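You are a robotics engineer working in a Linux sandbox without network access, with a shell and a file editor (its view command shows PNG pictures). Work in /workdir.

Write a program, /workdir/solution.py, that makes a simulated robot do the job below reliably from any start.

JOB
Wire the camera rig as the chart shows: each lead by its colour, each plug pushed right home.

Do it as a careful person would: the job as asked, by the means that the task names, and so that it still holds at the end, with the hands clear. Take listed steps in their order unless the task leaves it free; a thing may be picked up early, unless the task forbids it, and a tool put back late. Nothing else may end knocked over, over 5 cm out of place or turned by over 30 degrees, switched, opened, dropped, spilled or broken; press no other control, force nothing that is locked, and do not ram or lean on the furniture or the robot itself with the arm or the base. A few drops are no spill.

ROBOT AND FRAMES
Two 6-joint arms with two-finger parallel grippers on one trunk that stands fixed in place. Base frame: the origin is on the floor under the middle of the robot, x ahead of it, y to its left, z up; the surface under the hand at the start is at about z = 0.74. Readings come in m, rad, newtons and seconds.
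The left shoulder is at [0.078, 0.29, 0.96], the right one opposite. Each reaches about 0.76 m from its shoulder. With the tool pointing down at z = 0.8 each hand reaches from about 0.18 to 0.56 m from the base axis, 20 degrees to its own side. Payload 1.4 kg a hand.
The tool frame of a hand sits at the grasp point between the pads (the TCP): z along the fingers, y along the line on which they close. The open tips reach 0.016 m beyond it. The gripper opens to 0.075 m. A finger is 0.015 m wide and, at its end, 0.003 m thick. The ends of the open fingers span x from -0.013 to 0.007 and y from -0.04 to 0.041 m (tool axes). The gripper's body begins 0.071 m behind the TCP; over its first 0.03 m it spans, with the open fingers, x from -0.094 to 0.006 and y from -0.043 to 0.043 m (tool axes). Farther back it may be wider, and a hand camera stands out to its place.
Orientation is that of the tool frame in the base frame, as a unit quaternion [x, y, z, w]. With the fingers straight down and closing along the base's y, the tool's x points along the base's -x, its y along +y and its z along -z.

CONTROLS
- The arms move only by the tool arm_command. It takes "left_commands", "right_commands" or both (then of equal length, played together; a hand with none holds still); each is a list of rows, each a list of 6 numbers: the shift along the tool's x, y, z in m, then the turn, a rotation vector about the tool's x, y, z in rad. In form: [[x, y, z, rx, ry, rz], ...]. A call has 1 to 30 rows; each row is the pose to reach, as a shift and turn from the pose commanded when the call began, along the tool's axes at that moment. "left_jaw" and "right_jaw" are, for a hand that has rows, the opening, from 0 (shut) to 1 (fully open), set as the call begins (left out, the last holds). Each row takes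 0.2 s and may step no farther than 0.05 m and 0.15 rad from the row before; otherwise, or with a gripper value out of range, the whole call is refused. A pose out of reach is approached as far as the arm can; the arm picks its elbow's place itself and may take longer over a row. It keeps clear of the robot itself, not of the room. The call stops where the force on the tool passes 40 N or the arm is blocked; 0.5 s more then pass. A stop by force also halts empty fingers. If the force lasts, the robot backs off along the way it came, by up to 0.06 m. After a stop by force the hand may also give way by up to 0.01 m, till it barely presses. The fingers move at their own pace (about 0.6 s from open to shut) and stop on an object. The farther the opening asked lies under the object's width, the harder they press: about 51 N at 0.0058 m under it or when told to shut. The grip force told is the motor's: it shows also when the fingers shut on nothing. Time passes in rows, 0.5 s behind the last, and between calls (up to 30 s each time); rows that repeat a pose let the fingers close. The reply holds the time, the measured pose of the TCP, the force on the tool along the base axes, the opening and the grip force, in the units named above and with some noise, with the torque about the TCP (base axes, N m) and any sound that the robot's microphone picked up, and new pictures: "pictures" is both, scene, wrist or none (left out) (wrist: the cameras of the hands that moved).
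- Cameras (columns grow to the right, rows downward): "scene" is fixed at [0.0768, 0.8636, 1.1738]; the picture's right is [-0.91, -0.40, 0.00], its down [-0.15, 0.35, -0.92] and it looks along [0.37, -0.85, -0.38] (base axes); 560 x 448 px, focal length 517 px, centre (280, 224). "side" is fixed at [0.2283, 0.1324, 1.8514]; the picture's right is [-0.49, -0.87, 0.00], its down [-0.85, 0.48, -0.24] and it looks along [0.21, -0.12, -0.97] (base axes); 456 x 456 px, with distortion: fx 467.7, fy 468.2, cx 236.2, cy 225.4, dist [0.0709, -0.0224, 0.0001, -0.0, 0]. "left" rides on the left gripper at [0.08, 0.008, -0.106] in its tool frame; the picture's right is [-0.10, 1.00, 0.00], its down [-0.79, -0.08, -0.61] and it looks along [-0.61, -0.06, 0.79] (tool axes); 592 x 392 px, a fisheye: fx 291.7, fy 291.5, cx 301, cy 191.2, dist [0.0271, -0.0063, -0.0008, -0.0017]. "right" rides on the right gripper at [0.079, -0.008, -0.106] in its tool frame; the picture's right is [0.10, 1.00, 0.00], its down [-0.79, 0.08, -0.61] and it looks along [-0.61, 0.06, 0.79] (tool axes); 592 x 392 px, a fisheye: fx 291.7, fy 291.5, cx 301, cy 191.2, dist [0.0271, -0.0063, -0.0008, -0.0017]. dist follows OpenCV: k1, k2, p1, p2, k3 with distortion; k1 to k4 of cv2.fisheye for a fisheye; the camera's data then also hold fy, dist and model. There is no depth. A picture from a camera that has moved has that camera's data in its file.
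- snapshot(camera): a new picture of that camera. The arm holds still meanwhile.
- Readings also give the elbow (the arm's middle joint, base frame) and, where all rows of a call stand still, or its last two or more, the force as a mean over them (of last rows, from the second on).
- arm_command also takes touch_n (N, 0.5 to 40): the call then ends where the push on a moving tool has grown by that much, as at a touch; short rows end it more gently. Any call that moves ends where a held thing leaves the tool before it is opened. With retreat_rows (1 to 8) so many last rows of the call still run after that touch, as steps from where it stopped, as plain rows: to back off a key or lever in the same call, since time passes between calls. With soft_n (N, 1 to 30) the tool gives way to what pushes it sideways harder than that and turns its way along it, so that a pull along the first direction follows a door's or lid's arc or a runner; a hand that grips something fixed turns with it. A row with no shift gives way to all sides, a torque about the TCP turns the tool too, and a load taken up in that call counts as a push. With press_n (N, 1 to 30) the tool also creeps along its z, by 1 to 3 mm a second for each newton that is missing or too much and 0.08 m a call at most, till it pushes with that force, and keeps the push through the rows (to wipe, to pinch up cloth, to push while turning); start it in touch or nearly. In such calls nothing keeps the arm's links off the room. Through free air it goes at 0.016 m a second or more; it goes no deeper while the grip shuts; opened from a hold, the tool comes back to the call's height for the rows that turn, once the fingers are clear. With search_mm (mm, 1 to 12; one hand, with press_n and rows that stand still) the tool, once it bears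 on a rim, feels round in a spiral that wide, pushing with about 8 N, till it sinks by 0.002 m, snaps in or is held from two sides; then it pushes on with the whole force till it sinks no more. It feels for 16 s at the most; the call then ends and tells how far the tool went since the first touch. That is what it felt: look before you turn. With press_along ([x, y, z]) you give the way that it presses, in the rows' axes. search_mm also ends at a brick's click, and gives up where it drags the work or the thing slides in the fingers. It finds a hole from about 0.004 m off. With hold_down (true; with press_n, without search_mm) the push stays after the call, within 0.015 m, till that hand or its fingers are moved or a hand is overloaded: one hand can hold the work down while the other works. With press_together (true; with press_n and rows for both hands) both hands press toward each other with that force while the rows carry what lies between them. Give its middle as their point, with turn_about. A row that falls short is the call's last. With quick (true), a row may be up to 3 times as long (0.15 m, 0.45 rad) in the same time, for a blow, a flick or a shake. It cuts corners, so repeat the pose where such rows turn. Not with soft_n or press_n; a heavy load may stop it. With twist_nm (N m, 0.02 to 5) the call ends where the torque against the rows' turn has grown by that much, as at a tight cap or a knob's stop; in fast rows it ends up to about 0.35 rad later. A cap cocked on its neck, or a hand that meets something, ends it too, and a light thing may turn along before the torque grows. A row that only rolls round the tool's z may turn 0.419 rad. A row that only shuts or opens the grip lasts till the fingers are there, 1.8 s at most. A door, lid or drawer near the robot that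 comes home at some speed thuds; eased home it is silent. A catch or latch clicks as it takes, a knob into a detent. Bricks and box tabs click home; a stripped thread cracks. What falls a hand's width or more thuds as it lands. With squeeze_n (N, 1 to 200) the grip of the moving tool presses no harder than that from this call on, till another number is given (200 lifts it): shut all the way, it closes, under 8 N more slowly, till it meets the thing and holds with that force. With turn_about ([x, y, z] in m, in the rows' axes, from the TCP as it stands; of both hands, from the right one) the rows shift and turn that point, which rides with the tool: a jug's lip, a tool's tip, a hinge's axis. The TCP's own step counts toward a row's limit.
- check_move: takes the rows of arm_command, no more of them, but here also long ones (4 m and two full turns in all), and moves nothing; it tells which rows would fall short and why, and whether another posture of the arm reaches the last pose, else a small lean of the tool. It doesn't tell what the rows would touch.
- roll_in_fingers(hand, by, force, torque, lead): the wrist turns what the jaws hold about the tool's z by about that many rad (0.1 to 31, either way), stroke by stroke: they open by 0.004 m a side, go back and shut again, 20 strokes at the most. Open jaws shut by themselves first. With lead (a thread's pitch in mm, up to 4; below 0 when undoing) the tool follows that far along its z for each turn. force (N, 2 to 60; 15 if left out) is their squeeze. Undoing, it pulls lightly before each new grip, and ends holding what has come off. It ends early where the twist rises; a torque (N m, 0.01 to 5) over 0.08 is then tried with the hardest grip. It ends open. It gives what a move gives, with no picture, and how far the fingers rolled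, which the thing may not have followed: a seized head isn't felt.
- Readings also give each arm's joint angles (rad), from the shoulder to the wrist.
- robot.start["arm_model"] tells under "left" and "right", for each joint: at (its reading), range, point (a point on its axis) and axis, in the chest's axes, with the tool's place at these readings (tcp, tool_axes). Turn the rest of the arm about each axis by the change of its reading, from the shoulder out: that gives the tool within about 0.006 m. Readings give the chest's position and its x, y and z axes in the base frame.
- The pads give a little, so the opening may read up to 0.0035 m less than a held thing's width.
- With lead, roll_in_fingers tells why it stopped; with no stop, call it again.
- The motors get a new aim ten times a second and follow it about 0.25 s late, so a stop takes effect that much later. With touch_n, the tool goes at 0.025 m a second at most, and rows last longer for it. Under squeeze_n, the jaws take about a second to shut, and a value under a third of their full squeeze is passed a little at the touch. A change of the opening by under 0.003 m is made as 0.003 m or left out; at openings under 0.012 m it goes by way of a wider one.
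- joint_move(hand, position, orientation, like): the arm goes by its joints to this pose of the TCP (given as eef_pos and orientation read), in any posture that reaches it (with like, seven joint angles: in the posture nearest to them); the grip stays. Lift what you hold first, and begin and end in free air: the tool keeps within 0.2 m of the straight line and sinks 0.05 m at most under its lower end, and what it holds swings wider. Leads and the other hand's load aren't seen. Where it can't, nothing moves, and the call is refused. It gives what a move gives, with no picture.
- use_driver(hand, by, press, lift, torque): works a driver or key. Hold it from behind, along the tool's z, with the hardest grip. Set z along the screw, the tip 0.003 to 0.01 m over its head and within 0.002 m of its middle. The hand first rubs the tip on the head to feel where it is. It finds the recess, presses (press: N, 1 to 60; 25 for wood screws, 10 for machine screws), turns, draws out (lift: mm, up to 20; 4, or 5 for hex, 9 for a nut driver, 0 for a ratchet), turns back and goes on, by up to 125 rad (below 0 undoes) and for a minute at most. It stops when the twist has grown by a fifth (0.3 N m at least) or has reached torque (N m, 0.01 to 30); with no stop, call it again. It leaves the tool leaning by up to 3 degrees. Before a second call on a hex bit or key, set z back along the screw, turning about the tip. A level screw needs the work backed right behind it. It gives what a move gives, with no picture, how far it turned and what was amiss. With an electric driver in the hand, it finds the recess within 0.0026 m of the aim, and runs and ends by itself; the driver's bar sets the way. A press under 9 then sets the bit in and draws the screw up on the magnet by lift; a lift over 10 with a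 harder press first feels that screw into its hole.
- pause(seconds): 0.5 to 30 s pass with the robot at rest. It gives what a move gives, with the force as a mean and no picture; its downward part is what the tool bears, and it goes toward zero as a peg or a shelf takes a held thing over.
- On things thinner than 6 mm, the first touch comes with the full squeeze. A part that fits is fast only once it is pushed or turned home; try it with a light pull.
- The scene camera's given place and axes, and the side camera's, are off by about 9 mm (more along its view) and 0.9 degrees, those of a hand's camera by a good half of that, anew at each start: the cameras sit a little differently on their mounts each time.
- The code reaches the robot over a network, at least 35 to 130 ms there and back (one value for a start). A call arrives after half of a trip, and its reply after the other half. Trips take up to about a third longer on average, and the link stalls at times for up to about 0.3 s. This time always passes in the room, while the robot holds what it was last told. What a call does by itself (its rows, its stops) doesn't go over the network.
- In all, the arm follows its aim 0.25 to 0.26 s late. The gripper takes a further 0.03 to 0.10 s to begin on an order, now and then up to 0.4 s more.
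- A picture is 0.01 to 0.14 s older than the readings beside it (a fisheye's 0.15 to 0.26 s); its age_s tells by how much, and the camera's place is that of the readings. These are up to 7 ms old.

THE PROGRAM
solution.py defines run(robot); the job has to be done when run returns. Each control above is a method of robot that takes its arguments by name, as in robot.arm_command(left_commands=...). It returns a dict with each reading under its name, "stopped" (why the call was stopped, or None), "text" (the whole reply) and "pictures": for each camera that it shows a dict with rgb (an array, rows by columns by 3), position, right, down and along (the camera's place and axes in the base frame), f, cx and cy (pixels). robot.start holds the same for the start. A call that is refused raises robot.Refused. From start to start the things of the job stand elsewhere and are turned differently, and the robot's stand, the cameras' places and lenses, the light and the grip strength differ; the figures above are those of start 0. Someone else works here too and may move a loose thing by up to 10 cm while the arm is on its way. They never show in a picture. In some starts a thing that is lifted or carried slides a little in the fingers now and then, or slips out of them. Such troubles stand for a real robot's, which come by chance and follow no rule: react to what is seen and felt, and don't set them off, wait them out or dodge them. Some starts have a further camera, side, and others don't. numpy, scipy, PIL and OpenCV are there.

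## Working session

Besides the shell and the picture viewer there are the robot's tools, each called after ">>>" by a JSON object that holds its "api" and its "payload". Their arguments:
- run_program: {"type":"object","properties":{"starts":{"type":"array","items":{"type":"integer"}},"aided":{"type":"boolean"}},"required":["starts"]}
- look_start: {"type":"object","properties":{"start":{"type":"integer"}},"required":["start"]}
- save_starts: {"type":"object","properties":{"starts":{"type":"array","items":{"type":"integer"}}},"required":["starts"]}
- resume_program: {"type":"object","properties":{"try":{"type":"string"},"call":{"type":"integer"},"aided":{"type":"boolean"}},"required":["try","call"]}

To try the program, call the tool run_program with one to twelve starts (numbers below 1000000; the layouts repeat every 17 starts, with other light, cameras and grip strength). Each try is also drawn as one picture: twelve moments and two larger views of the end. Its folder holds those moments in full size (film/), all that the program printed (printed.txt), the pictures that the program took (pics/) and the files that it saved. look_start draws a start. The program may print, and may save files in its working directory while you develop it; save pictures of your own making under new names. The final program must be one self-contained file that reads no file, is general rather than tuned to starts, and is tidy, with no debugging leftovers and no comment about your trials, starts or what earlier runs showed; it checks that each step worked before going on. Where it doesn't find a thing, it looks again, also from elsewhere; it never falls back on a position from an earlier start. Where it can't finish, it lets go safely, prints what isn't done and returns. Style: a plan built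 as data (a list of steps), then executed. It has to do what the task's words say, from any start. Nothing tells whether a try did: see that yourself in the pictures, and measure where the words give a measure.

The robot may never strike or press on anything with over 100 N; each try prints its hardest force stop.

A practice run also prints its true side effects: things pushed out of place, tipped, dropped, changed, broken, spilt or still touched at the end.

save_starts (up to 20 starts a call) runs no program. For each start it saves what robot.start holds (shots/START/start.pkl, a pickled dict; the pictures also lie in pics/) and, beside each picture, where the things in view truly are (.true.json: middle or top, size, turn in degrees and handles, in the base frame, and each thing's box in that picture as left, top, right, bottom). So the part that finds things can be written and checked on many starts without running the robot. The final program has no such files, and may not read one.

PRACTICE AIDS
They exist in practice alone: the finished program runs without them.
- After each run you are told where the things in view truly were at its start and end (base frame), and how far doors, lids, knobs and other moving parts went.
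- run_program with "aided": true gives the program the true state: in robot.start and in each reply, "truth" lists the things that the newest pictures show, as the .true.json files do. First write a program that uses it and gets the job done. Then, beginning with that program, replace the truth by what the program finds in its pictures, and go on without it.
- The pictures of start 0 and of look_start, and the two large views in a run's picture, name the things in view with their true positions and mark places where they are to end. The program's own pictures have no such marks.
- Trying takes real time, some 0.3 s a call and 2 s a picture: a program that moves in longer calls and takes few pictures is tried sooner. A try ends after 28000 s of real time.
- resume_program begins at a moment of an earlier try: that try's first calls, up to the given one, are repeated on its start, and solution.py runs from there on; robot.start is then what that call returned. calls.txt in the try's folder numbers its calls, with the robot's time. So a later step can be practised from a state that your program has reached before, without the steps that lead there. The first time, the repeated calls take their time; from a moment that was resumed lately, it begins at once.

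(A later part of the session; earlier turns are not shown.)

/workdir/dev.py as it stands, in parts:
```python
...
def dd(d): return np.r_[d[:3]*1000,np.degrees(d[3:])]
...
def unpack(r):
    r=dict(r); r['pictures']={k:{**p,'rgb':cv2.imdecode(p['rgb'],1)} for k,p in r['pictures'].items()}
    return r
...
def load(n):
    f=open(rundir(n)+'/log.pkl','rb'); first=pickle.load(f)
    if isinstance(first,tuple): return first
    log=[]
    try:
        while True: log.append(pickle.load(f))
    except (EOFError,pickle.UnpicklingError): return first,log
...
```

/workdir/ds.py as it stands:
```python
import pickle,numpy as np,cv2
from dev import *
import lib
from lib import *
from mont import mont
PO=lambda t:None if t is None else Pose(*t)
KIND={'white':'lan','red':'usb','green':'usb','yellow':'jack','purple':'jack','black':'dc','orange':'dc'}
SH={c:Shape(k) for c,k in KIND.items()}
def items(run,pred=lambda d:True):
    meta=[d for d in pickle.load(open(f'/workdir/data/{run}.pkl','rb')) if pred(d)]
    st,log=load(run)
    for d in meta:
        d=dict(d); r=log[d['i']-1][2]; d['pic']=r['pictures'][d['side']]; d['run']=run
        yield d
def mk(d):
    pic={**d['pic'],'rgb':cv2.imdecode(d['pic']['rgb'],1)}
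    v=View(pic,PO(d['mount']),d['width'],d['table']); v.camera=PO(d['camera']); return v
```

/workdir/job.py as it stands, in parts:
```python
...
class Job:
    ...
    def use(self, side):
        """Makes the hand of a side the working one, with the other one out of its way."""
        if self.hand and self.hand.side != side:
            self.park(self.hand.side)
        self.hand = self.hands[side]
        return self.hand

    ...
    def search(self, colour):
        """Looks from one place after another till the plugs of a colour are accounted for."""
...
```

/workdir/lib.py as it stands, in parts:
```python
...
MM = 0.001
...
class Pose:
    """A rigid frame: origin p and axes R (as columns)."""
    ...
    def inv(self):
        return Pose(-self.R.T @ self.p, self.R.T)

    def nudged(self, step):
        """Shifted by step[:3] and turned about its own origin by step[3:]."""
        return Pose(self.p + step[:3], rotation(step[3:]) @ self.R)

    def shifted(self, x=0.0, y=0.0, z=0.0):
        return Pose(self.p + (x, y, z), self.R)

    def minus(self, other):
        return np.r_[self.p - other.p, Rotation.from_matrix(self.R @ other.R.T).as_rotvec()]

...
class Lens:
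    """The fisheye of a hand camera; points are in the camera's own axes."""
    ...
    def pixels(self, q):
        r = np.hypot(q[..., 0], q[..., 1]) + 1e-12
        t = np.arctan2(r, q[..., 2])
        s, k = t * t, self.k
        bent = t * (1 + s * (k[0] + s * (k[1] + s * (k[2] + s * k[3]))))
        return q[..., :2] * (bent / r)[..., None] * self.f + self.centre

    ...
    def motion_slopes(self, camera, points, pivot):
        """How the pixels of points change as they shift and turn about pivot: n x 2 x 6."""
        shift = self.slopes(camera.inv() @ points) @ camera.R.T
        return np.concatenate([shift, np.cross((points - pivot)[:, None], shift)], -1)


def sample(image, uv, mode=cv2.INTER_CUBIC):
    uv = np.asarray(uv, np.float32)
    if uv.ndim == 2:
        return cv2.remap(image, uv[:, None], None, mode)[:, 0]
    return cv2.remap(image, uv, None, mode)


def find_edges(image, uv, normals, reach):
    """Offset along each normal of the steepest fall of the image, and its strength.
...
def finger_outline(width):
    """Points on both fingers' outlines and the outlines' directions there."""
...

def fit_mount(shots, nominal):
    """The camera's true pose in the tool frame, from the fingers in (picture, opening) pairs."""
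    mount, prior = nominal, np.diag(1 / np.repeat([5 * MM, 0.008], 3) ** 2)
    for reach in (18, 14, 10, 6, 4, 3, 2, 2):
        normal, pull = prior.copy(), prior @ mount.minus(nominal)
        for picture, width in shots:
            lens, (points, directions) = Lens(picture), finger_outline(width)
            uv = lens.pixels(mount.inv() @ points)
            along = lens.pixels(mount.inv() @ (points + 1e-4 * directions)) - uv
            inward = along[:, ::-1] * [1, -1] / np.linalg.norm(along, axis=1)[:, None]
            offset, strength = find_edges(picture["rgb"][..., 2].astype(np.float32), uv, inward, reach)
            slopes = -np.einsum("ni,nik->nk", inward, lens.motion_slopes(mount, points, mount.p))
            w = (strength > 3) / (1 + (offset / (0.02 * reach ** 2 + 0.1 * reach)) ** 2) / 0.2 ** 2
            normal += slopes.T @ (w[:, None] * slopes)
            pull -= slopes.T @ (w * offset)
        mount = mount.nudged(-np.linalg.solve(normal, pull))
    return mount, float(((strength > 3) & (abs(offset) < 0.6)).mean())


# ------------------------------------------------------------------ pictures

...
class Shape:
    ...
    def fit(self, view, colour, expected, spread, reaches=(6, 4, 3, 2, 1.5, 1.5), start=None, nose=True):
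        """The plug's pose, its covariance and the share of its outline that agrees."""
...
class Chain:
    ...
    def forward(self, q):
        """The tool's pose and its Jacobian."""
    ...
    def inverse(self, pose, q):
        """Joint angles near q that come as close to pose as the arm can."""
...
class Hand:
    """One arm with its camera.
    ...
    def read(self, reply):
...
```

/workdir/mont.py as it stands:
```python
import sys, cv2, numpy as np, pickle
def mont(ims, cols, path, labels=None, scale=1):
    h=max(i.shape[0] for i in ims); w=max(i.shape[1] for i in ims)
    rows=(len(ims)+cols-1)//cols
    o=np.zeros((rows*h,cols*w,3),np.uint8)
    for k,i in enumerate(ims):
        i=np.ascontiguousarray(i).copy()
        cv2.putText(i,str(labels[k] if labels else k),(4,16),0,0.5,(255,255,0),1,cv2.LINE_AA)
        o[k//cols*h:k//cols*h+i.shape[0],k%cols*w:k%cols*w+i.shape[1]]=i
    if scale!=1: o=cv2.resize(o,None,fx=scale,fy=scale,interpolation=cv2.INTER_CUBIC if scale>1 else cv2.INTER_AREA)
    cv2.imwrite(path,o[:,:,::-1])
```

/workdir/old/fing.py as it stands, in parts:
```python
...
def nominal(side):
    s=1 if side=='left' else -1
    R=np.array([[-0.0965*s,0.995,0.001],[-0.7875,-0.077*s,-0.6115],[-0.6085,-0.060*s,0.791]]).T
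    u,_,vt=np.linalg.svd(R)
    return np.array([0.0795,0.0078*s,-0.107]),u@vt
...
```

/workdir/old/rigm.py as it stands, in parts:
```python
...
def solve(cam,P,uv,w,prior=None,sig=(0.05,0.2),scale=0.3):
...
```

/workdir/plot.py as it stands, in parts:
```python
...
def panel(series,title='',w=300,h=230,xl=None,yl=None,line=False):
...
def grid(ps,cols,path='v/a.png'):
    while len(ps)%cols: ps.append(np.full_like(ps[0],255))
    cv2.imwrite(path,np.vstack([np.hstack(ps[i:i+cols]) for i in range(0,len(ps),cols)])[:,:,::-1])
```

View /workdir/v/a.png

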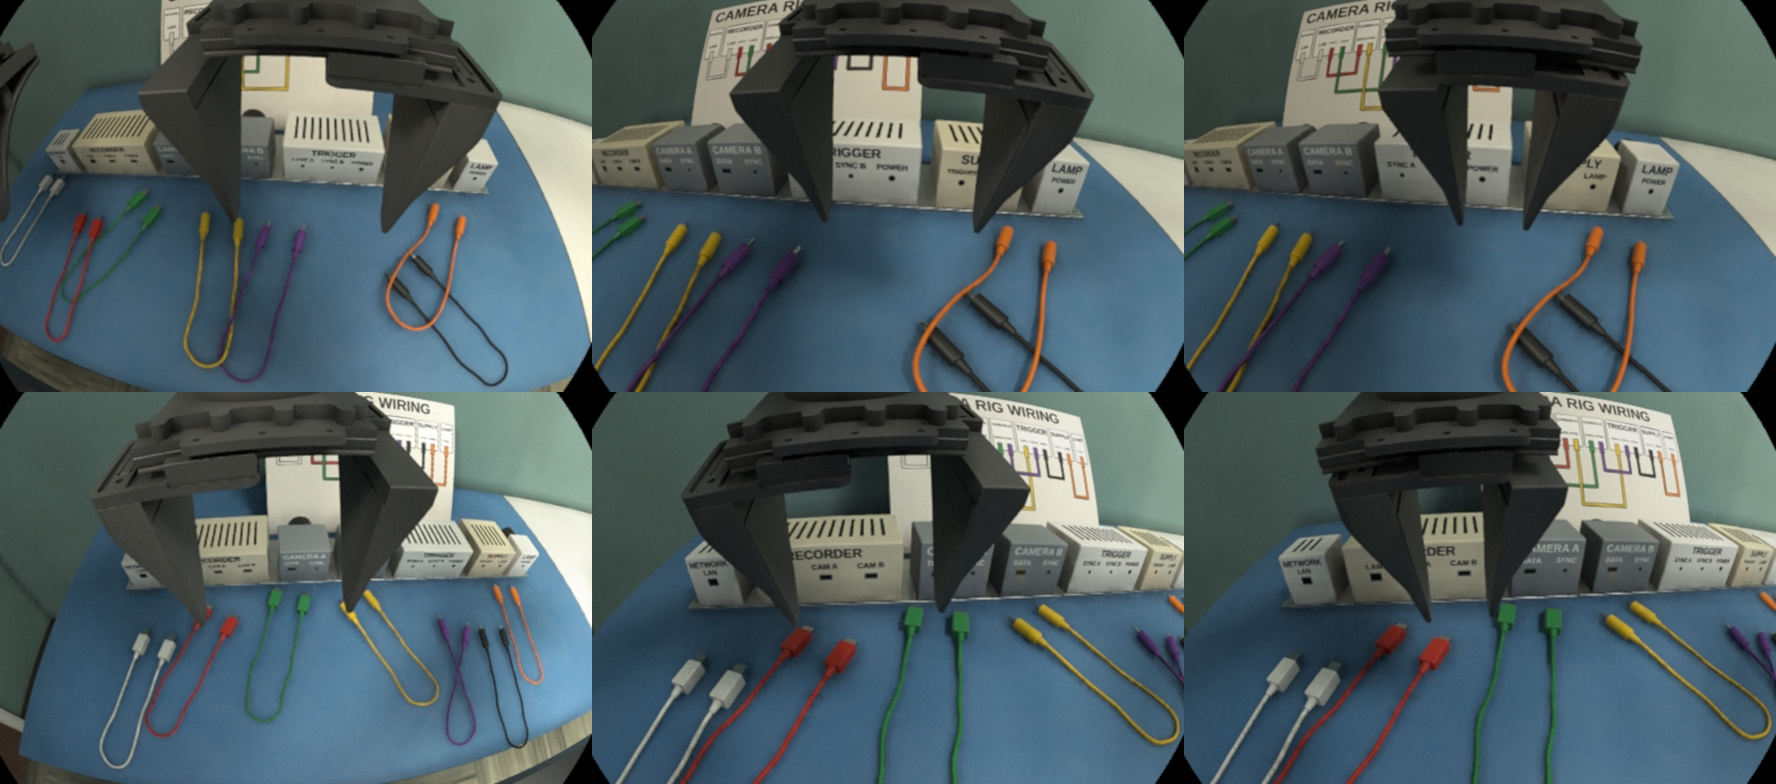

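```bash
cd /workdir; cp lib.py old/lib_018.py; cp job.py old/job_018.py; python - <<'E'
s=open('lib.py').read()
a=s.index('def fit_mount('); b=s.index('# ------------------------------------------------------------------ pictures')
new='''def outline_pixels(lens, mount, width):
    """Points on the fingers' outlines, their pixels and the pixels' inward normals."""
    points, directions = finger_outline(width)
    uv = lens.pixels(mount.inv() @ points)
    along = lens.pixels(mount.inv() @ (points + 1e-4 * directions)) - uv
    return points, uv, along[:, ::-1] * [1, -1] / np.linalg.norm(along, axis=1)[:, None]


def guess_mounts(shots, nominal):
    """The shifts of the camera that best put the dark fingers inside their outlines."""
    shifts = np.array(list(itertools.product(np.arange(-20, 20.1, 2) * MM, repeat=3)))
    scores = np.zeros(len(shifts))
    for picture, width in shots:
        lens, shade = Lens(picture), np.log(cv2.GaussianBlur(picture["rgb"][..., 2] + np.float32(5), (0, 0), 1.2))
        points, _, inward = outline_pixels(lens, nominal, width)
        uv = lens.pixels(nominal.inv() @ (points - shifts[:, None]))
        outside, inside = (sample(shade, uv + k * inward, cv2.INTER_LINEAR) for k in (-3.5, 3.5))
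        scores += np.clip(outside - inside, -0.4, 0.4).sum(1)
    return [nominal.shifted(*shift) for shift in shifts[np.argsort(-scores)[:5]]]


def refine_mount(shots, mount, nominal):
    prior = np.diag(1 / np.repeat([5 * MM, 0.008], 3) ** 2)
    for reach in (6, 4, 3, 2, 2):
        normal, pull, agreeing = prior.copy(), prior @ mount.minus(nominal), []
        for picture, width in shots:
            lens = Lens(picture)
            points, uv, inward = outline_pixels(lens, mount, width)
            offset, strength = find_edges(picture["rgb"][..., 2].astype(np.float32), uv, inward, reach)
            slopes = -np.einsum("ni,nik->nk", inward, lens.motion_slopes(mount, points, mount.p))
            w = (strength > 3) / (1 + (offset / (0.02 * reach ** 2 + 0.1 * reach)) ** 2) / 0.2 ** 2
            normal += slopes.T @ (w[:, None] * slopes)
            pull -= slopes.T @ (w * offset)
            agreeing.append((strength > 3) & (abs(offset) < 0.6))
        mount = mount.nudged(-np.linalg.solve(normal, pull))
    return mount, float(np.mean(agreeing))


def fit_mount(shots, nominal):
    """The camera's true pose in the tool frame and how well it fits the fingers in (picture, opening) pairs."""
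    return max((refine_mount(shots, guess, nominal) for guess in guess_mounts(shots, nominal)), key=lambda fit: fit[1])


'''
open('lib.py','w').write(s[:a]+new+s[b:])
E
cat > t7.py <<'E'
from ds import *
import time
class R: pass
for s in range(9):
    st,log=load(f'18.{s}'); log=log[:14]
    for side,ii in (('right',(1,2)),('left',(10,11))):
        rs=[unpack(r) for r in [st]+[log[i][2] for i in ii]]
        r=R(); r.start=rs[0]; h=Hand(r,side,None)
        shots=[(x['pictures'][side],x[side+'_gripper_width']) for x in rs]
        t=time.time(); m,a=fit_mount(shots,h.mount); t=time.time()-t
        m1,a1=fit_mount(shots[:1],h.mount)
        print(s,side,dd(m.minus(h.mount)),round(a,2),dd(m1.minus(m)),round(a1,2),round(t,2))
E
python t7.py
```

```text
0 right [  4.2  -6.3 -11.8  -0.0  -0.1   0.8] 0.94 [ 0.0 -0.5  0.2 -0.1 -0.1 -0.2] 1.0 0.24
0 left [-4.1 -5.2 -0.0  0.2  0.0 -0.4] 0.9 [ 0.0 -0.2 -0.1 -0.1 -0.0 -0.1] 0.89 0.21
1 right [-1.5  1.9  8.9 -0.5 -0.1  0.1] 0.92 [ 0.0 -0.1 -0.1 -0.0 -0.0 -0.0] 0.95 0.2
1 left [ 2.9  0.2 -1.7 -0.4 -0.3  0.2] 0.9 [-0.0 -0.4 -0.1 -0.1  0.0 -0.1] 0.97 0.2
2 right [-3.9  2.6  2.2  0.3  0.4  0.1] 0.92 [-0.2 -0.7 -0.2 -0.2  0.1 -0.2] 0.95 0.2
2 left [-2.8 -1.9  5.9  0.0 -0.5 -0.4] 0.83 [ 0.0 -0.4 -0.0 -0.1 -0.0 -0.1] 0.8 0.19
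3 right [-0.7 -1.9 -1.4  0.2  0.2 -0.1] 0.91 [-0.1 -0.9 -0.1 -0.2  0.0 -0.3] 0.94 0.21
3 left [ 1.3  0.5 -3.6  0.3  0.2 -0.4] 0.91 [ 0.1 -0.8 -0.1 -0.2 -0.1 -0.2] 0.89 0.21
4 right [ 3.6 -2.4 -9.4  0.0  0.6 -0.2] 0.94 [ 0.1 -0.5 -0.0 -0.1 -0.0 -0.2] 0.98 0.2
4 left [ 8.6 -7.9 -6.7 -0.4 -0.0  0.4] 0.85 [ 0.0 -0.3 -0.0 -0.1 -0.0 -0.1] 0.84 0.2
5 right [-3.0 -1.1  1.6 -0.2 -0.3  0.4] 0.94 [ 0.0 -0.1 -0.1 -0.0 -0.0 -0.0] 0.92 0.2
5 left [ 6.3 -3.7 -3.9 -0.1  0.4  0.3] 0.89 [ 0.2 -0.6  0.0 -0.1 -0.1 -0.2] 0.88 0.22
6 right [  1.7   4.8 -10.9  -0.4   0.2   0.4] 0.85 [-0.4 -0.6 -0.2 -0.2  0.2 -0.1] 0.84 0.19
6 left [-0.9 -3.1  2.5  0.1 -0.4 -0.2] 0.88 [ 0.0  0.7 -0.1  0.1 -0.0  0.3] 0.81 0.2
7 right [-2.2  2.4  9.7 -0.3  0.2 -0.1] 0.91 [ 0.0 -0.5 -0.0 -0.1 -0.1 -0.2] 0.84 0.2
7 left [-2.4  1.5 -4.5  0.3  0.1  0.2] 0.93 [ 0.0 -0.6 -0.3 -0.2  0.0 -0.1] 0.94 0.19
8 right [ 4.8  8.1 -2.3 -0.7  0.2  0.1] 0.94 [ 0.1 -0.2 -0.2 -0.1 -0.0 -0.0] 0.95 0.2
8 left [  3.6   0.0 -10.0  -0.3  -0.2  -0.1] 0.91 [ 0.1 -0.3 -0.1 -0.1 -0.0 -0.1] 0.94 0.21
```

>>> {"api": "save_starts", "payload": {"starts": [17,18,19,20,21,22,23,24,25,26,27,28,29,30,31,32,33,34,35,36]}}

```text
shots/17: start.pkl, pics/000_scene.true.json, pics/000_right.true.json, pics/000_left.true.json, pics/000_side.true.json
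shots/18: start.pkl, pics/000_scene.true.json, pics/000_right.true.json, pics/000_left.true.json, pics/000_side.true.json
shots/19: start.pkl, pics/000_scene.true.json, pics/000_right.true.json, pics/000_left.true.json, pics/000_side.true.json
shots/20: start.pkl, pics/000_scene.true.json, pics/000_right.true.json, pics/000_left.true.json, pics/000_side.true.json
shots/21: start.pkl, pics/000_scene.true.json, pics/000_right.true.json, pics/000_left.true.json, pics/000_side.true.json
shots/22: start.pkl, pics/000_scene.true.json, pics/000_right.true.json, pics/000_left.true.json, pics/000_side.true.json
shots/23: start.pkl, pics/000_scene.true.json, pics/000_right.true.json, pics/000_left.true.json, pics/000_side.true.json
shots/24: start.pkl, pics/000_scene.true.json, pics/000_right.true.json, pics/000_left.true.json, pics/000_side.true.json
shots/25: start.pkl, pics/000_scene.true.json, pics/000_right.true.json, pics/000_left.true.json, pics/000_side.true.json
shots/26: start.pkl, pics/000_scene.true.json, pics/000_right.true.json, pics/000_left.true.json, pics/000_side.true.json
shots/27: start.pkl, pics/000_scene.true.json, pics/000_right.true.json, pics/000_left.true.json, pics/000_side.true.json
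shots/28: start.pkl, pics/000_scene.true.json, pics/000_right.true.json, pics/000_left.true.json, pics/000_side.true.json
shots/29: start.pkl, pics/000_scene.true.json, pics/000_right.true.json, pics/000_left.true.json, pics/000_side.true.json
shots/30: start.pkl, pics/000_scene.true.json, pics/000_right.true.json, pics/000_left.true.json, pics/000_side.true.json
shots/31: start.pkl, pics/000_scene.true.json, pics/000_right.true.json, pics/000_left.true.json, pics/000_side.true.json
shots/32: start.pkl, pics/000_scene.true.json, pics/000_right.true.json, pics/000_left.true.json, pics/000_side.true.json
shots/33: start.pkl, pics/000_scene.true.json, pics/000_right.true.json, pics/000_left.true.json, pics/000_side.true.json
shots/34: start.pkl, pics/000_scene.true.json, pics/000_right.true.json, pics/000_left.true.json, pics/000_side.true.json
shots/35: start.pkl, pics/000_scene.true.json, pics/000_right.true.json, pics/000_left.true.json, pics/000_side.true.json
shots/36: start.pkl, pics/000_scene.true.json, pics/000_right.true.json, pics/000_left.true.json, pics/000_side.true.json
```

```bash
cd /workdir; cat > t8.py <<'E'
from ds import *
class R: pass
out=[]
for s in range(37):
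    st=pickle.load(open(f'shots/{s}/start.pkl','rb'))
    for side in ('right','left'):
        r=R(); r.start=st; h=Hand(r,side,None)
        m,a=fit_mount([(st['pictures'][side],st[side+'_gripper_width'])],h.mount)
        out.append(np.r_[dd(m.minus(h.mount)),a*100,s])
out=np.array(out); print(out[:,:6].std(0),abs(out[:,:6]).max(0)); print(out[out[:,6].argsort()[:6]])
E
python t8.py
```

```text
[4.4 3.2 6.0 0.3 0.3 0.3] [16.8  8.2 24.1  0.8  1.3  1.0]
[[  7.0   6.6 -24.1  -0.0  -1.3   1.0  53.1  26.0]
 [ -0.7  -1.9  -0.3   0.1  -0.0  -0.4  78.1  17.0]
 [ -2.7  -2.3   5.9  -0.1  -0.5  -0.5  79.7   2.0]
 [  0.1  -1.7  -3.4   0.1  -0.5  -0.5  79.7  33.0]
 [ -0.9  -2.4   2.4   0.2  -0.4   0.1  81.2   6.0]
 [ -6.5   2.7   4.9  -0.2   0.2   0.0  82.8  15.0]]
```

```bash
cd /workdir; python - <<'E'
s=open('lib.py').read()
s=s.replace("""    shifts = np.array(list(itertools.product(np.arange(-20, 20.1, 2) * MM, repeat=3)))
""","""    across, along = np.arange(-16, 16.1, 1.6) * MM, np.arange(-36, 36.1, 3) * MM
    shifts = np.array(list(itertools.product(across, across, along))) @ nominal.R.T
""")
s=s.replace("prior = np.diag(1 / np.repeat([5 * MM, 0.008], 3) ** 2)\n    for reach in (6","prior = np.diag(1 / np.repeat([8 * MM, 0.008], 3) ** 2)\n    for reach in (6")
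open('lib.py','w').write(s)
E
cat > t8.py <<'E'
from ds import *
class R: pass
out=[];ims=[]
for s in range(37):
    st=pickle.load(open(f'shots/{s}/start.pkl','rb'))
    for side in ('right','left'):
        r=R(); r.start=st; h=Hand(r,side,None); pic=st['pictures'][side]; w=st[side+'_gripper_width']
        m,a=fit_mount([(pic,w)],h.mount)
        out.append(np.r_[h.mount.R.T@(m.p-h.mount.p)*1e3,dd(m.minus(h.mount))[3:],a*100,s])
        if s==26:
            im=cv2.resize(pic['rgb'],None,fx=1.5,fy=1.5)
            for u in outline_pixels(Lens(pic),m,w)[1]: cv2.circle(im,tuple(((u+.5)*1.5).astype(int)),1,(255,255,0),-1)
            ims.append(np.rot90(im,2).copy())
out=np.array(out); print(out[:,:6].std(0),abs(out[:,:6]).max(0)); print(out[out[:,6].argsort()[:4]]); print(out[out[:,7]==26])
mont(ims,2,'v/a.png',['r','l'])
E
python t8.py
```

```text
[3.3 3.3 6.7 0.3 0.3 0.4] [ 9.0  8.3 25.2  0.8  1.6  1.3]
[[  8.2   7.9 -25.2   0.5  -1.6   1.3  48.4  26.0]
 [ -2.3  -0.7   2.7   0.2  -0.5   0.1  78.1   6.0]
 [ -1.8   0.8   0.3   0.2  -0.1  -0.4  78.1  17.0]
 [ -2.0  -1.3   6.5  -0.1  -0.5  -0.5  79.7   2.0]]
[[ -0.1  -3.1   5.6   0.2   0.4  -0.4  92.2  26.0]
 [  8.2   7.9 -25.2   0.5  -1.6   1.3  48.4  26.0]]
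```

View /workdir/v/a.png

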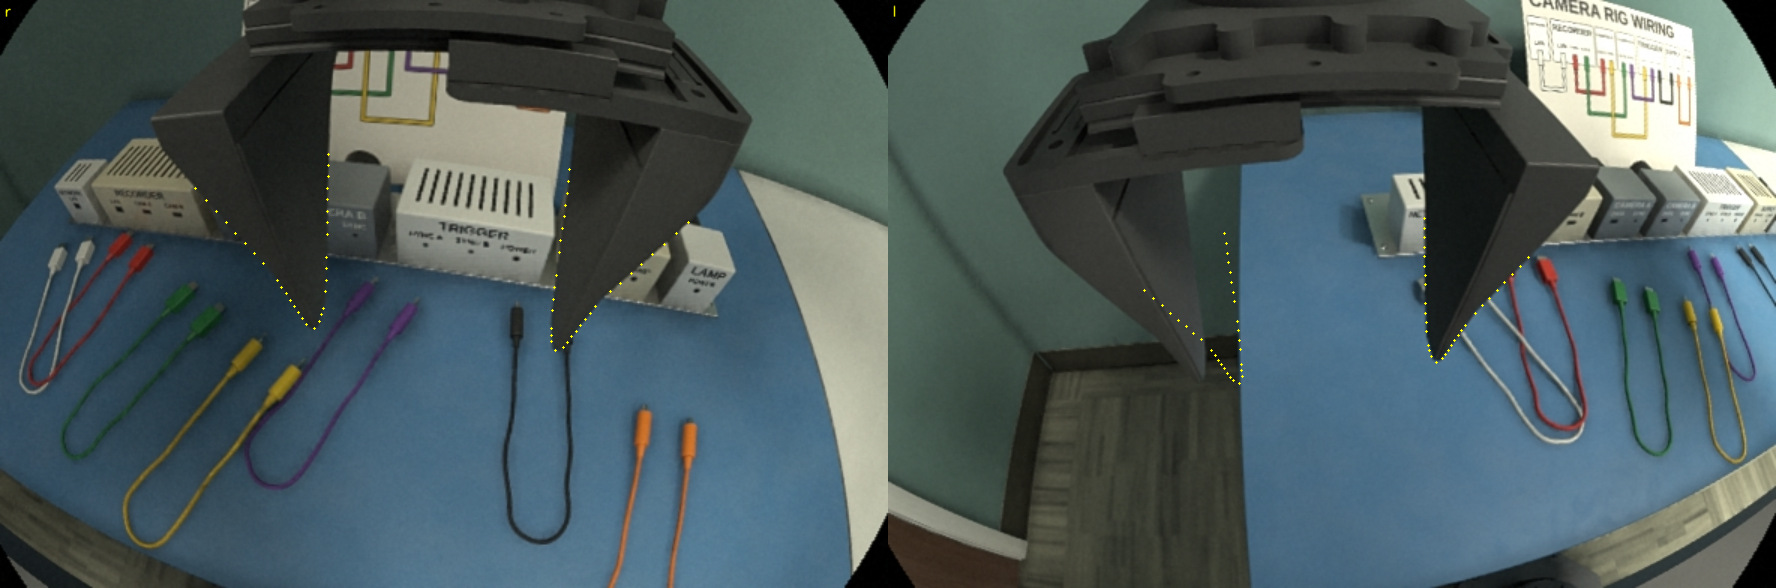

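```bash
cd /workdir; cat > jt.py <<'E'
"""joint-space history of a run: commanded rows and motor readings"""
from ds import *
class R: pass
def history(run):
    st,log=load(run); r=R(); r.start=unpack(st); H={s:Hand(r,s,None) for s in ('left','right')}; out={'left':[],'right':[]}
    for i,(n,k,rep) in enumerate(log):
        if n!='arm_command': continue
        side='left' if 'left_commands' in k else 'right'; h=H[side]
        rows=[];q=h.aim
        for row in k[side+'_commands']:
            P=h.commanded@Pose().nudged(np.array(row)); q=h.chain.inverse(P,q); rows.append(q)
        before=h.motors; h.read(rep); h.aim,h.commanded=q,P
        if rep['stopped']: h.aim,h.commanded=h.motors,h.chain.forward(h.motors)[0]
        out[side].append(dict(i=i+1,rows=np.array(rows),before=before,after=h.motors,stopped=rep['stopped'],force=np.array(rep.get(side+'_mean force',rep[side+'_contact_force'])),t=rep['t'],quick=k.get('quick'),tool=P.p,jaw=k.get(side+'_jaw')))
    return out
if __name__=='__main__':
    pickle.dump({s:history(f'18.{s}') for s in range(9)},open('data/joints18.pkl','wb'))
E
python jt.py; python - <<'E'
import pickle,numpy as np
np.set_printoptions(suppress=True,linewidth=250,precision=1,floatmode='fixed')
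J=pickle.load(open('/workdir/data/joints18.pkl','rb'))
for c in J[0]['left']:
    if 226<=c['i']<=232 or 244<=c['i']<=257:
        if c['i'] in(226,244): ref=c['after']
        print(c['i'],'j1 rows',(c['rows'][-10:,0]-ref[0])*1e3,'after',round((c['after'][0]-ref[0])*1e3,1),' lag all',(c['rows'][-1]-c['after'])*1e3,c['stopped'] and 'STOP')
E
```

```text
226 j1 rows [-155.0  -83.5  -17.0   44.5    8.0    6.3    2.9   -0.5   -0.5   -0.5] after 0.0  lag all [ -0.5  17.1  -8.7  24.4 -21.6   2.0] None
227 j1 rows [-11.0 -14.3 -17.5 -19.7 -22.0 -22.0 -22.0] after -18.0  lag all [ -4.0  13.8 -14.4 -35.8  -5.3   1.4] None
228 j1 rows [ -9.6  -3.2   3.2  -8.3 -11.5 -13.7 -16.0 -16.0 -16.0] after -14.2  lag all [ -1.8  13.8 -15.0 -32.4  -4.4   2.1] None
229 j1 rows [-13.2  -0.1 -11.5 -14.7 -17.0 -19.2 -19.2 -19.2] after -14.7  lag all [ -4.4  18.1 -18.6 -31.0  -4.6   2.8] None
230 j1 rows [ -9.1  -3.2   2.8  -8.6 -11.8 -14.1 -16.3 -16.3 -16.3] after -12.6  lag all [ -3.7  17.7 -19.1 -31.7  -6.2   0.0] None
231 j1 rows [ -8.2  -1.2   5.8  -5.7  -9.0 -11.2 -13.4 -13.4 -13.4] after -10.8  lag all [ -2.6  13.5 -14.7 -35.2  -3.6   2.3] None
232 j1 rows [-19.0  -4.8   1.3 -10.2 -13.4 -15.6 -17.8 -17.8 -17.8] after -13.3  lag all [ -4.6  12.5 -13.1 -30.8  -0.5   1.2] None
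244 j1 rows [ 9.9 -0.3 -1.4 -2.1 -2.7 -2.7 -2.7] after 0.0  lag all [ -2.7  12.2 -23.4 -20.4 -16.8   0.0] None
245 j1 rows [ 8.8 16.0  5.8  4.7  4.0  3.3  3.3  3.3] after 4.3  lag all [ -1.0  17.9 -22.2 -30.0 -20.8  -2.8] None
246 j1 rows [ 6.7 12.3 17.9  7.7  6.6  5.9  5.2  5.2  5.2] after 8.8  lag all [ -3.6  12.5 -14.7 -31.8 -20.5  -6.6] None
247 j1 rows [ 1.7 -1.0 -2.3 -2.3] after 7.4  lag all [  -9.7  -15.0  -55.8 -234.0    2.4    1.8] STOP
248 j1 rows [6.6 6.0 6.0] after 7.4  lag all [ -1.5   7.4  -6.1  32.5 -10.3  -0.5] None
249 j1 rows [17.3  7.7  6.5  5.4  4.7  4.0  4.0  4.0] after 5.1  lag all [ -1.1  14.1 -22.6 -26.9  -1.5  -1.9] None
250 j1 rows [20.3  8.2  7.0  5.8  5.2  4.5  4.5  4.5] after 5.7  lag all [ -1.2   7.4 -13.2 -34.1  -1.8  -2.8] None
251 j1 rows [18.7  2.5  1.3  0.2 -0.4 -1.1 -1.1 -1.1] after 2.4  lag all [ -3.5   8.7 -17.3 -26.8  -0.7  -2.4] None
252 j1 rows [20.5  8.8  7.7  6.5  5.9  5.2  5.2  5.2] after 5.7  lag all [ -0.5   8.9 -18.6 -26.5  -1.4  -1.5] None
253 j1 rows [ 0.9 -1.8 -3.2 -3.2] after 1.8  lag all [  -5.0   -9.3  -56.5 -206.5    3.6    4.2] None
254 j1 rows [-2.4 -1.5 -0.1 -0.1] after 2.2  lag all [ -2.3   3.0  -8.8  -8.6 -11.0   0.6] None
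255 j1 rows [25.1 10.3  4.4  3.2  2.1  1.4  0.8  0.8  0.8] after 2.3  lag all [ -1.5  10.9 -18.2 -31.9   3.8   2.0] None
256 j1 rows [20.7  6.8  1.8  0.7 -0.4 -1.1 -1.7 -1.7 -1.7] after -2.5  lag all [  0.7   5.7 -19.3 -19.6  -1.5  -3.3] None
257 j1 rows [16.0  4.8  3.7  2.6  1.9  1.2  1.2  1.2] after 0.7  lag all [  0.5  11.4 -17.5 -29.2   1.9  -0.4] None
```

```bash
cd /workdir; cat > an2.py <<'E'
import re,sys,glob,numpy as np
np.set_printoptions(suppress=True,linewidth=200,precision=1,floatmode='fixed')
def nums(s): return np.array([float(x) for x in re.findall(r'-?\d+\.?\d*',s)])
first=[];later=[];feel=[]
for d in sorted(glob.glob(f'runs/{sys.argv[1]}_*')):
    col=None;seq=[];res=[]
    def end(how):
        global seq
        if seq and col!='white': res.append(f"{len(seq)}{how}")
        seq=[]
    for l in open(d+'/printed.txt'):
        m=re.search(r'===== (\w+) (\w+.*?) \[',l)
        if m: end('?'); col=m.group(1);sock=m.group(2)
        m=re.search(r'peck aim \[(.*?)\] raw \[(.*?)\] nose \[(.*?)\]',l)
        if m:
            aim,raw,nose=[nums(m.group(i)) for i in (1,2,3)]
            if col!='white' and d[-1] not in '48': (later if seq else first).append(np.r_[raw[0],nose[1:]-aim])
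            seq.append(nose)
        m=re.search(r'push 10 .* nose \[(.*?)\]',l)
        if m and col!='white' and d[-1] not in '48': feel.append((col,seq[-1][1],seq[-1][2],nums(m.group(1))[0],'blocked' in l))
        if l.startswith('insert'): end('X')
        if '] seat' in l: end('')
    print(d,' '.join(res))
for n,a in (('first',first),('later',later)):
    a=np.array(a); print(n,len(a),np.median(a,0),1.48*np.median(abs(a-np.median(a,0)),0),a.std(0),(abs(a[:,1:]).max(1)<1.0).mean())
import matplotlib; matplotlib.use('Agg')
E
python an2.py 018 2>&1 | grep -v '^Trace\|File\|import\|Module'; cat plot.py | head -30
```

```text
runs/018_start0 2 1 4 4 1 2 2 1 12X 8 2 6 10
runs/018_start1 1 2 2 1 1 3 1 12X 3 7 5 1 3
runs/018_start2 2 1 7 1 1 1 5 12X 3 12X 1 12X 12X 1 7 2
runs/018_start3 1 1 3 2 5 6 1 8 2 6 8 2
runs/018_start4 1 1 2 2 1 5X 11 7 12X 12X 12X 12X 12X 7 12X
    if m and col!='white' and d[-1] not in '48': feel.append((col,seq[-1][1],seq[-1][2],nums(m.group(1))[0],'blocked' in l))
                                                                  ~~~^^^^
IndexError: list index out of range
import numpy as np, cv2
def panel(series,title='',w=300,h=230,xl=None,yl=None,line=False):
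    im=np.full((h,w,3),255,np.uint8)
    X=np.concatenate([np.asarray(s[0],float) for s in series]); Y=np.concatenate([np.asarray(s[1],float) for s in series])
    xl=xl or (X.min(),X.max()+1e-9); yl=yl or (Y.min(),Y.max()+1e-9)
    f=lambda x,y:(int(10+(x-xl[0])/(xl[1]-xl[0])*(w-20)),int(h-10-(y-yl[0])/(yl[1]-yl[0])*(h-34)))
    cv2.line(im,f(0,yl[0]),f(0,yl[1]),(200,200,200)); cv2.line(im,f(xl[0],0),f(xl[1],0),(200,200,200))
    cols=[(220,0,0),(0,150,0),(0,0,255),(200,120,0),(150,0,150),(0,150,150),(0,0,0)]
    for k,(x,y) in enumerate(series):
        P=[f(a,b) for a,b in zip(x,y)]
        for p in P: cv2.circle(im,p,2,cols[k%7],-1)
        if line:
            for a,b in zip(P[:-1],P[1:]): cv2.line(im,a,b,cols[k%7])
    cv2.putText(im,'%s x[%.1f,%.1f] y[%.1f,%.1f]'%(title,*xl,*yl),(2,12),0,0.38,(0,0,0),1,cv2.LINE_AA); cv2.rectangle(im,(0,0),(w-1,h-1),(0,0,0))
    return im
def grid(ps,cols,path='v/a.png'):
    while len(ps)%cols: ps.append(np.full_like(ps[0],255))
    cv2.imwrite(path,np.vstack([np.hstack(ps[i:i+cols]) for i in range(0,len(ps),cols)])[:,:,::-1])
```

```bash
cd /workdir; sed -i "s/if m and col!='white' and d\[-1\] not in '48': feel/if m and seq and col!='white' and d[-1] not in '48': feel/; s/^import matplotlib.*//" an2.py; cat >> an2.py <<'E'
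from plot import *
ps=[]
for cols in (('red','green'),('yellow','purple'),('black','orange')):
    F=[f for f in feel if f[0] in cols]
    S=[[f[1:3] for f in F if c(f)] or [(0,0)] for c in (lambda f:f[3]<0.7 and not f[4],lambda f:f[3]>=0.7 and not f[4],lambda f:f[4])]
    ps.append(panel([np.array(s).T for s in S],cols[0],400,400,(-4,4),(-4,4)))
ps+=[panel([np.array(a)[:,1:].T],n,400,400,(-10,10),(-10,10)) for n,a in (('first',first),('later',later))]
grid(ps,3)
E
python an2.py 018
```

```text
runs/018_start0 2 1 4 4 1 2 2 1 12X 8 2 6 10
runs/018_start1 1 2 2 1 1 3 1 12X 3 7 5 1 3
runs/018_start2 2 1 7 1 1 1 5 12X 3 12X 1 12X 12X 1 7 2
runs/018_start3 1 1 3 2 5 6 1 8 2 6 8 2
runs/018_start4 1 1 2 2 1 5X 11 7 12X 12X 12X 12X 12X 7 12X
runs/018_start5 2 2 2X 6 6 1 1 12X 12X 12X 2 3 7 12X 12X 1 2 4
runs/018_start6 1 4 1 1 9 1 1 1 7 1 7 4
runs/018_start7 1 1 2 1 2 1 3 7 2 3 6 3
runs/018_start8 4 1 5 2 2
first 96 [0.5 0.1 0.9] [1.2 2.3 1.1] [1.4 3.2 2.8] 0.25
later 295 [0.1 0.9 0.7] [0.3 2.7 1.5] [0.7 3.4 2.6] 0.15254237288135594
```

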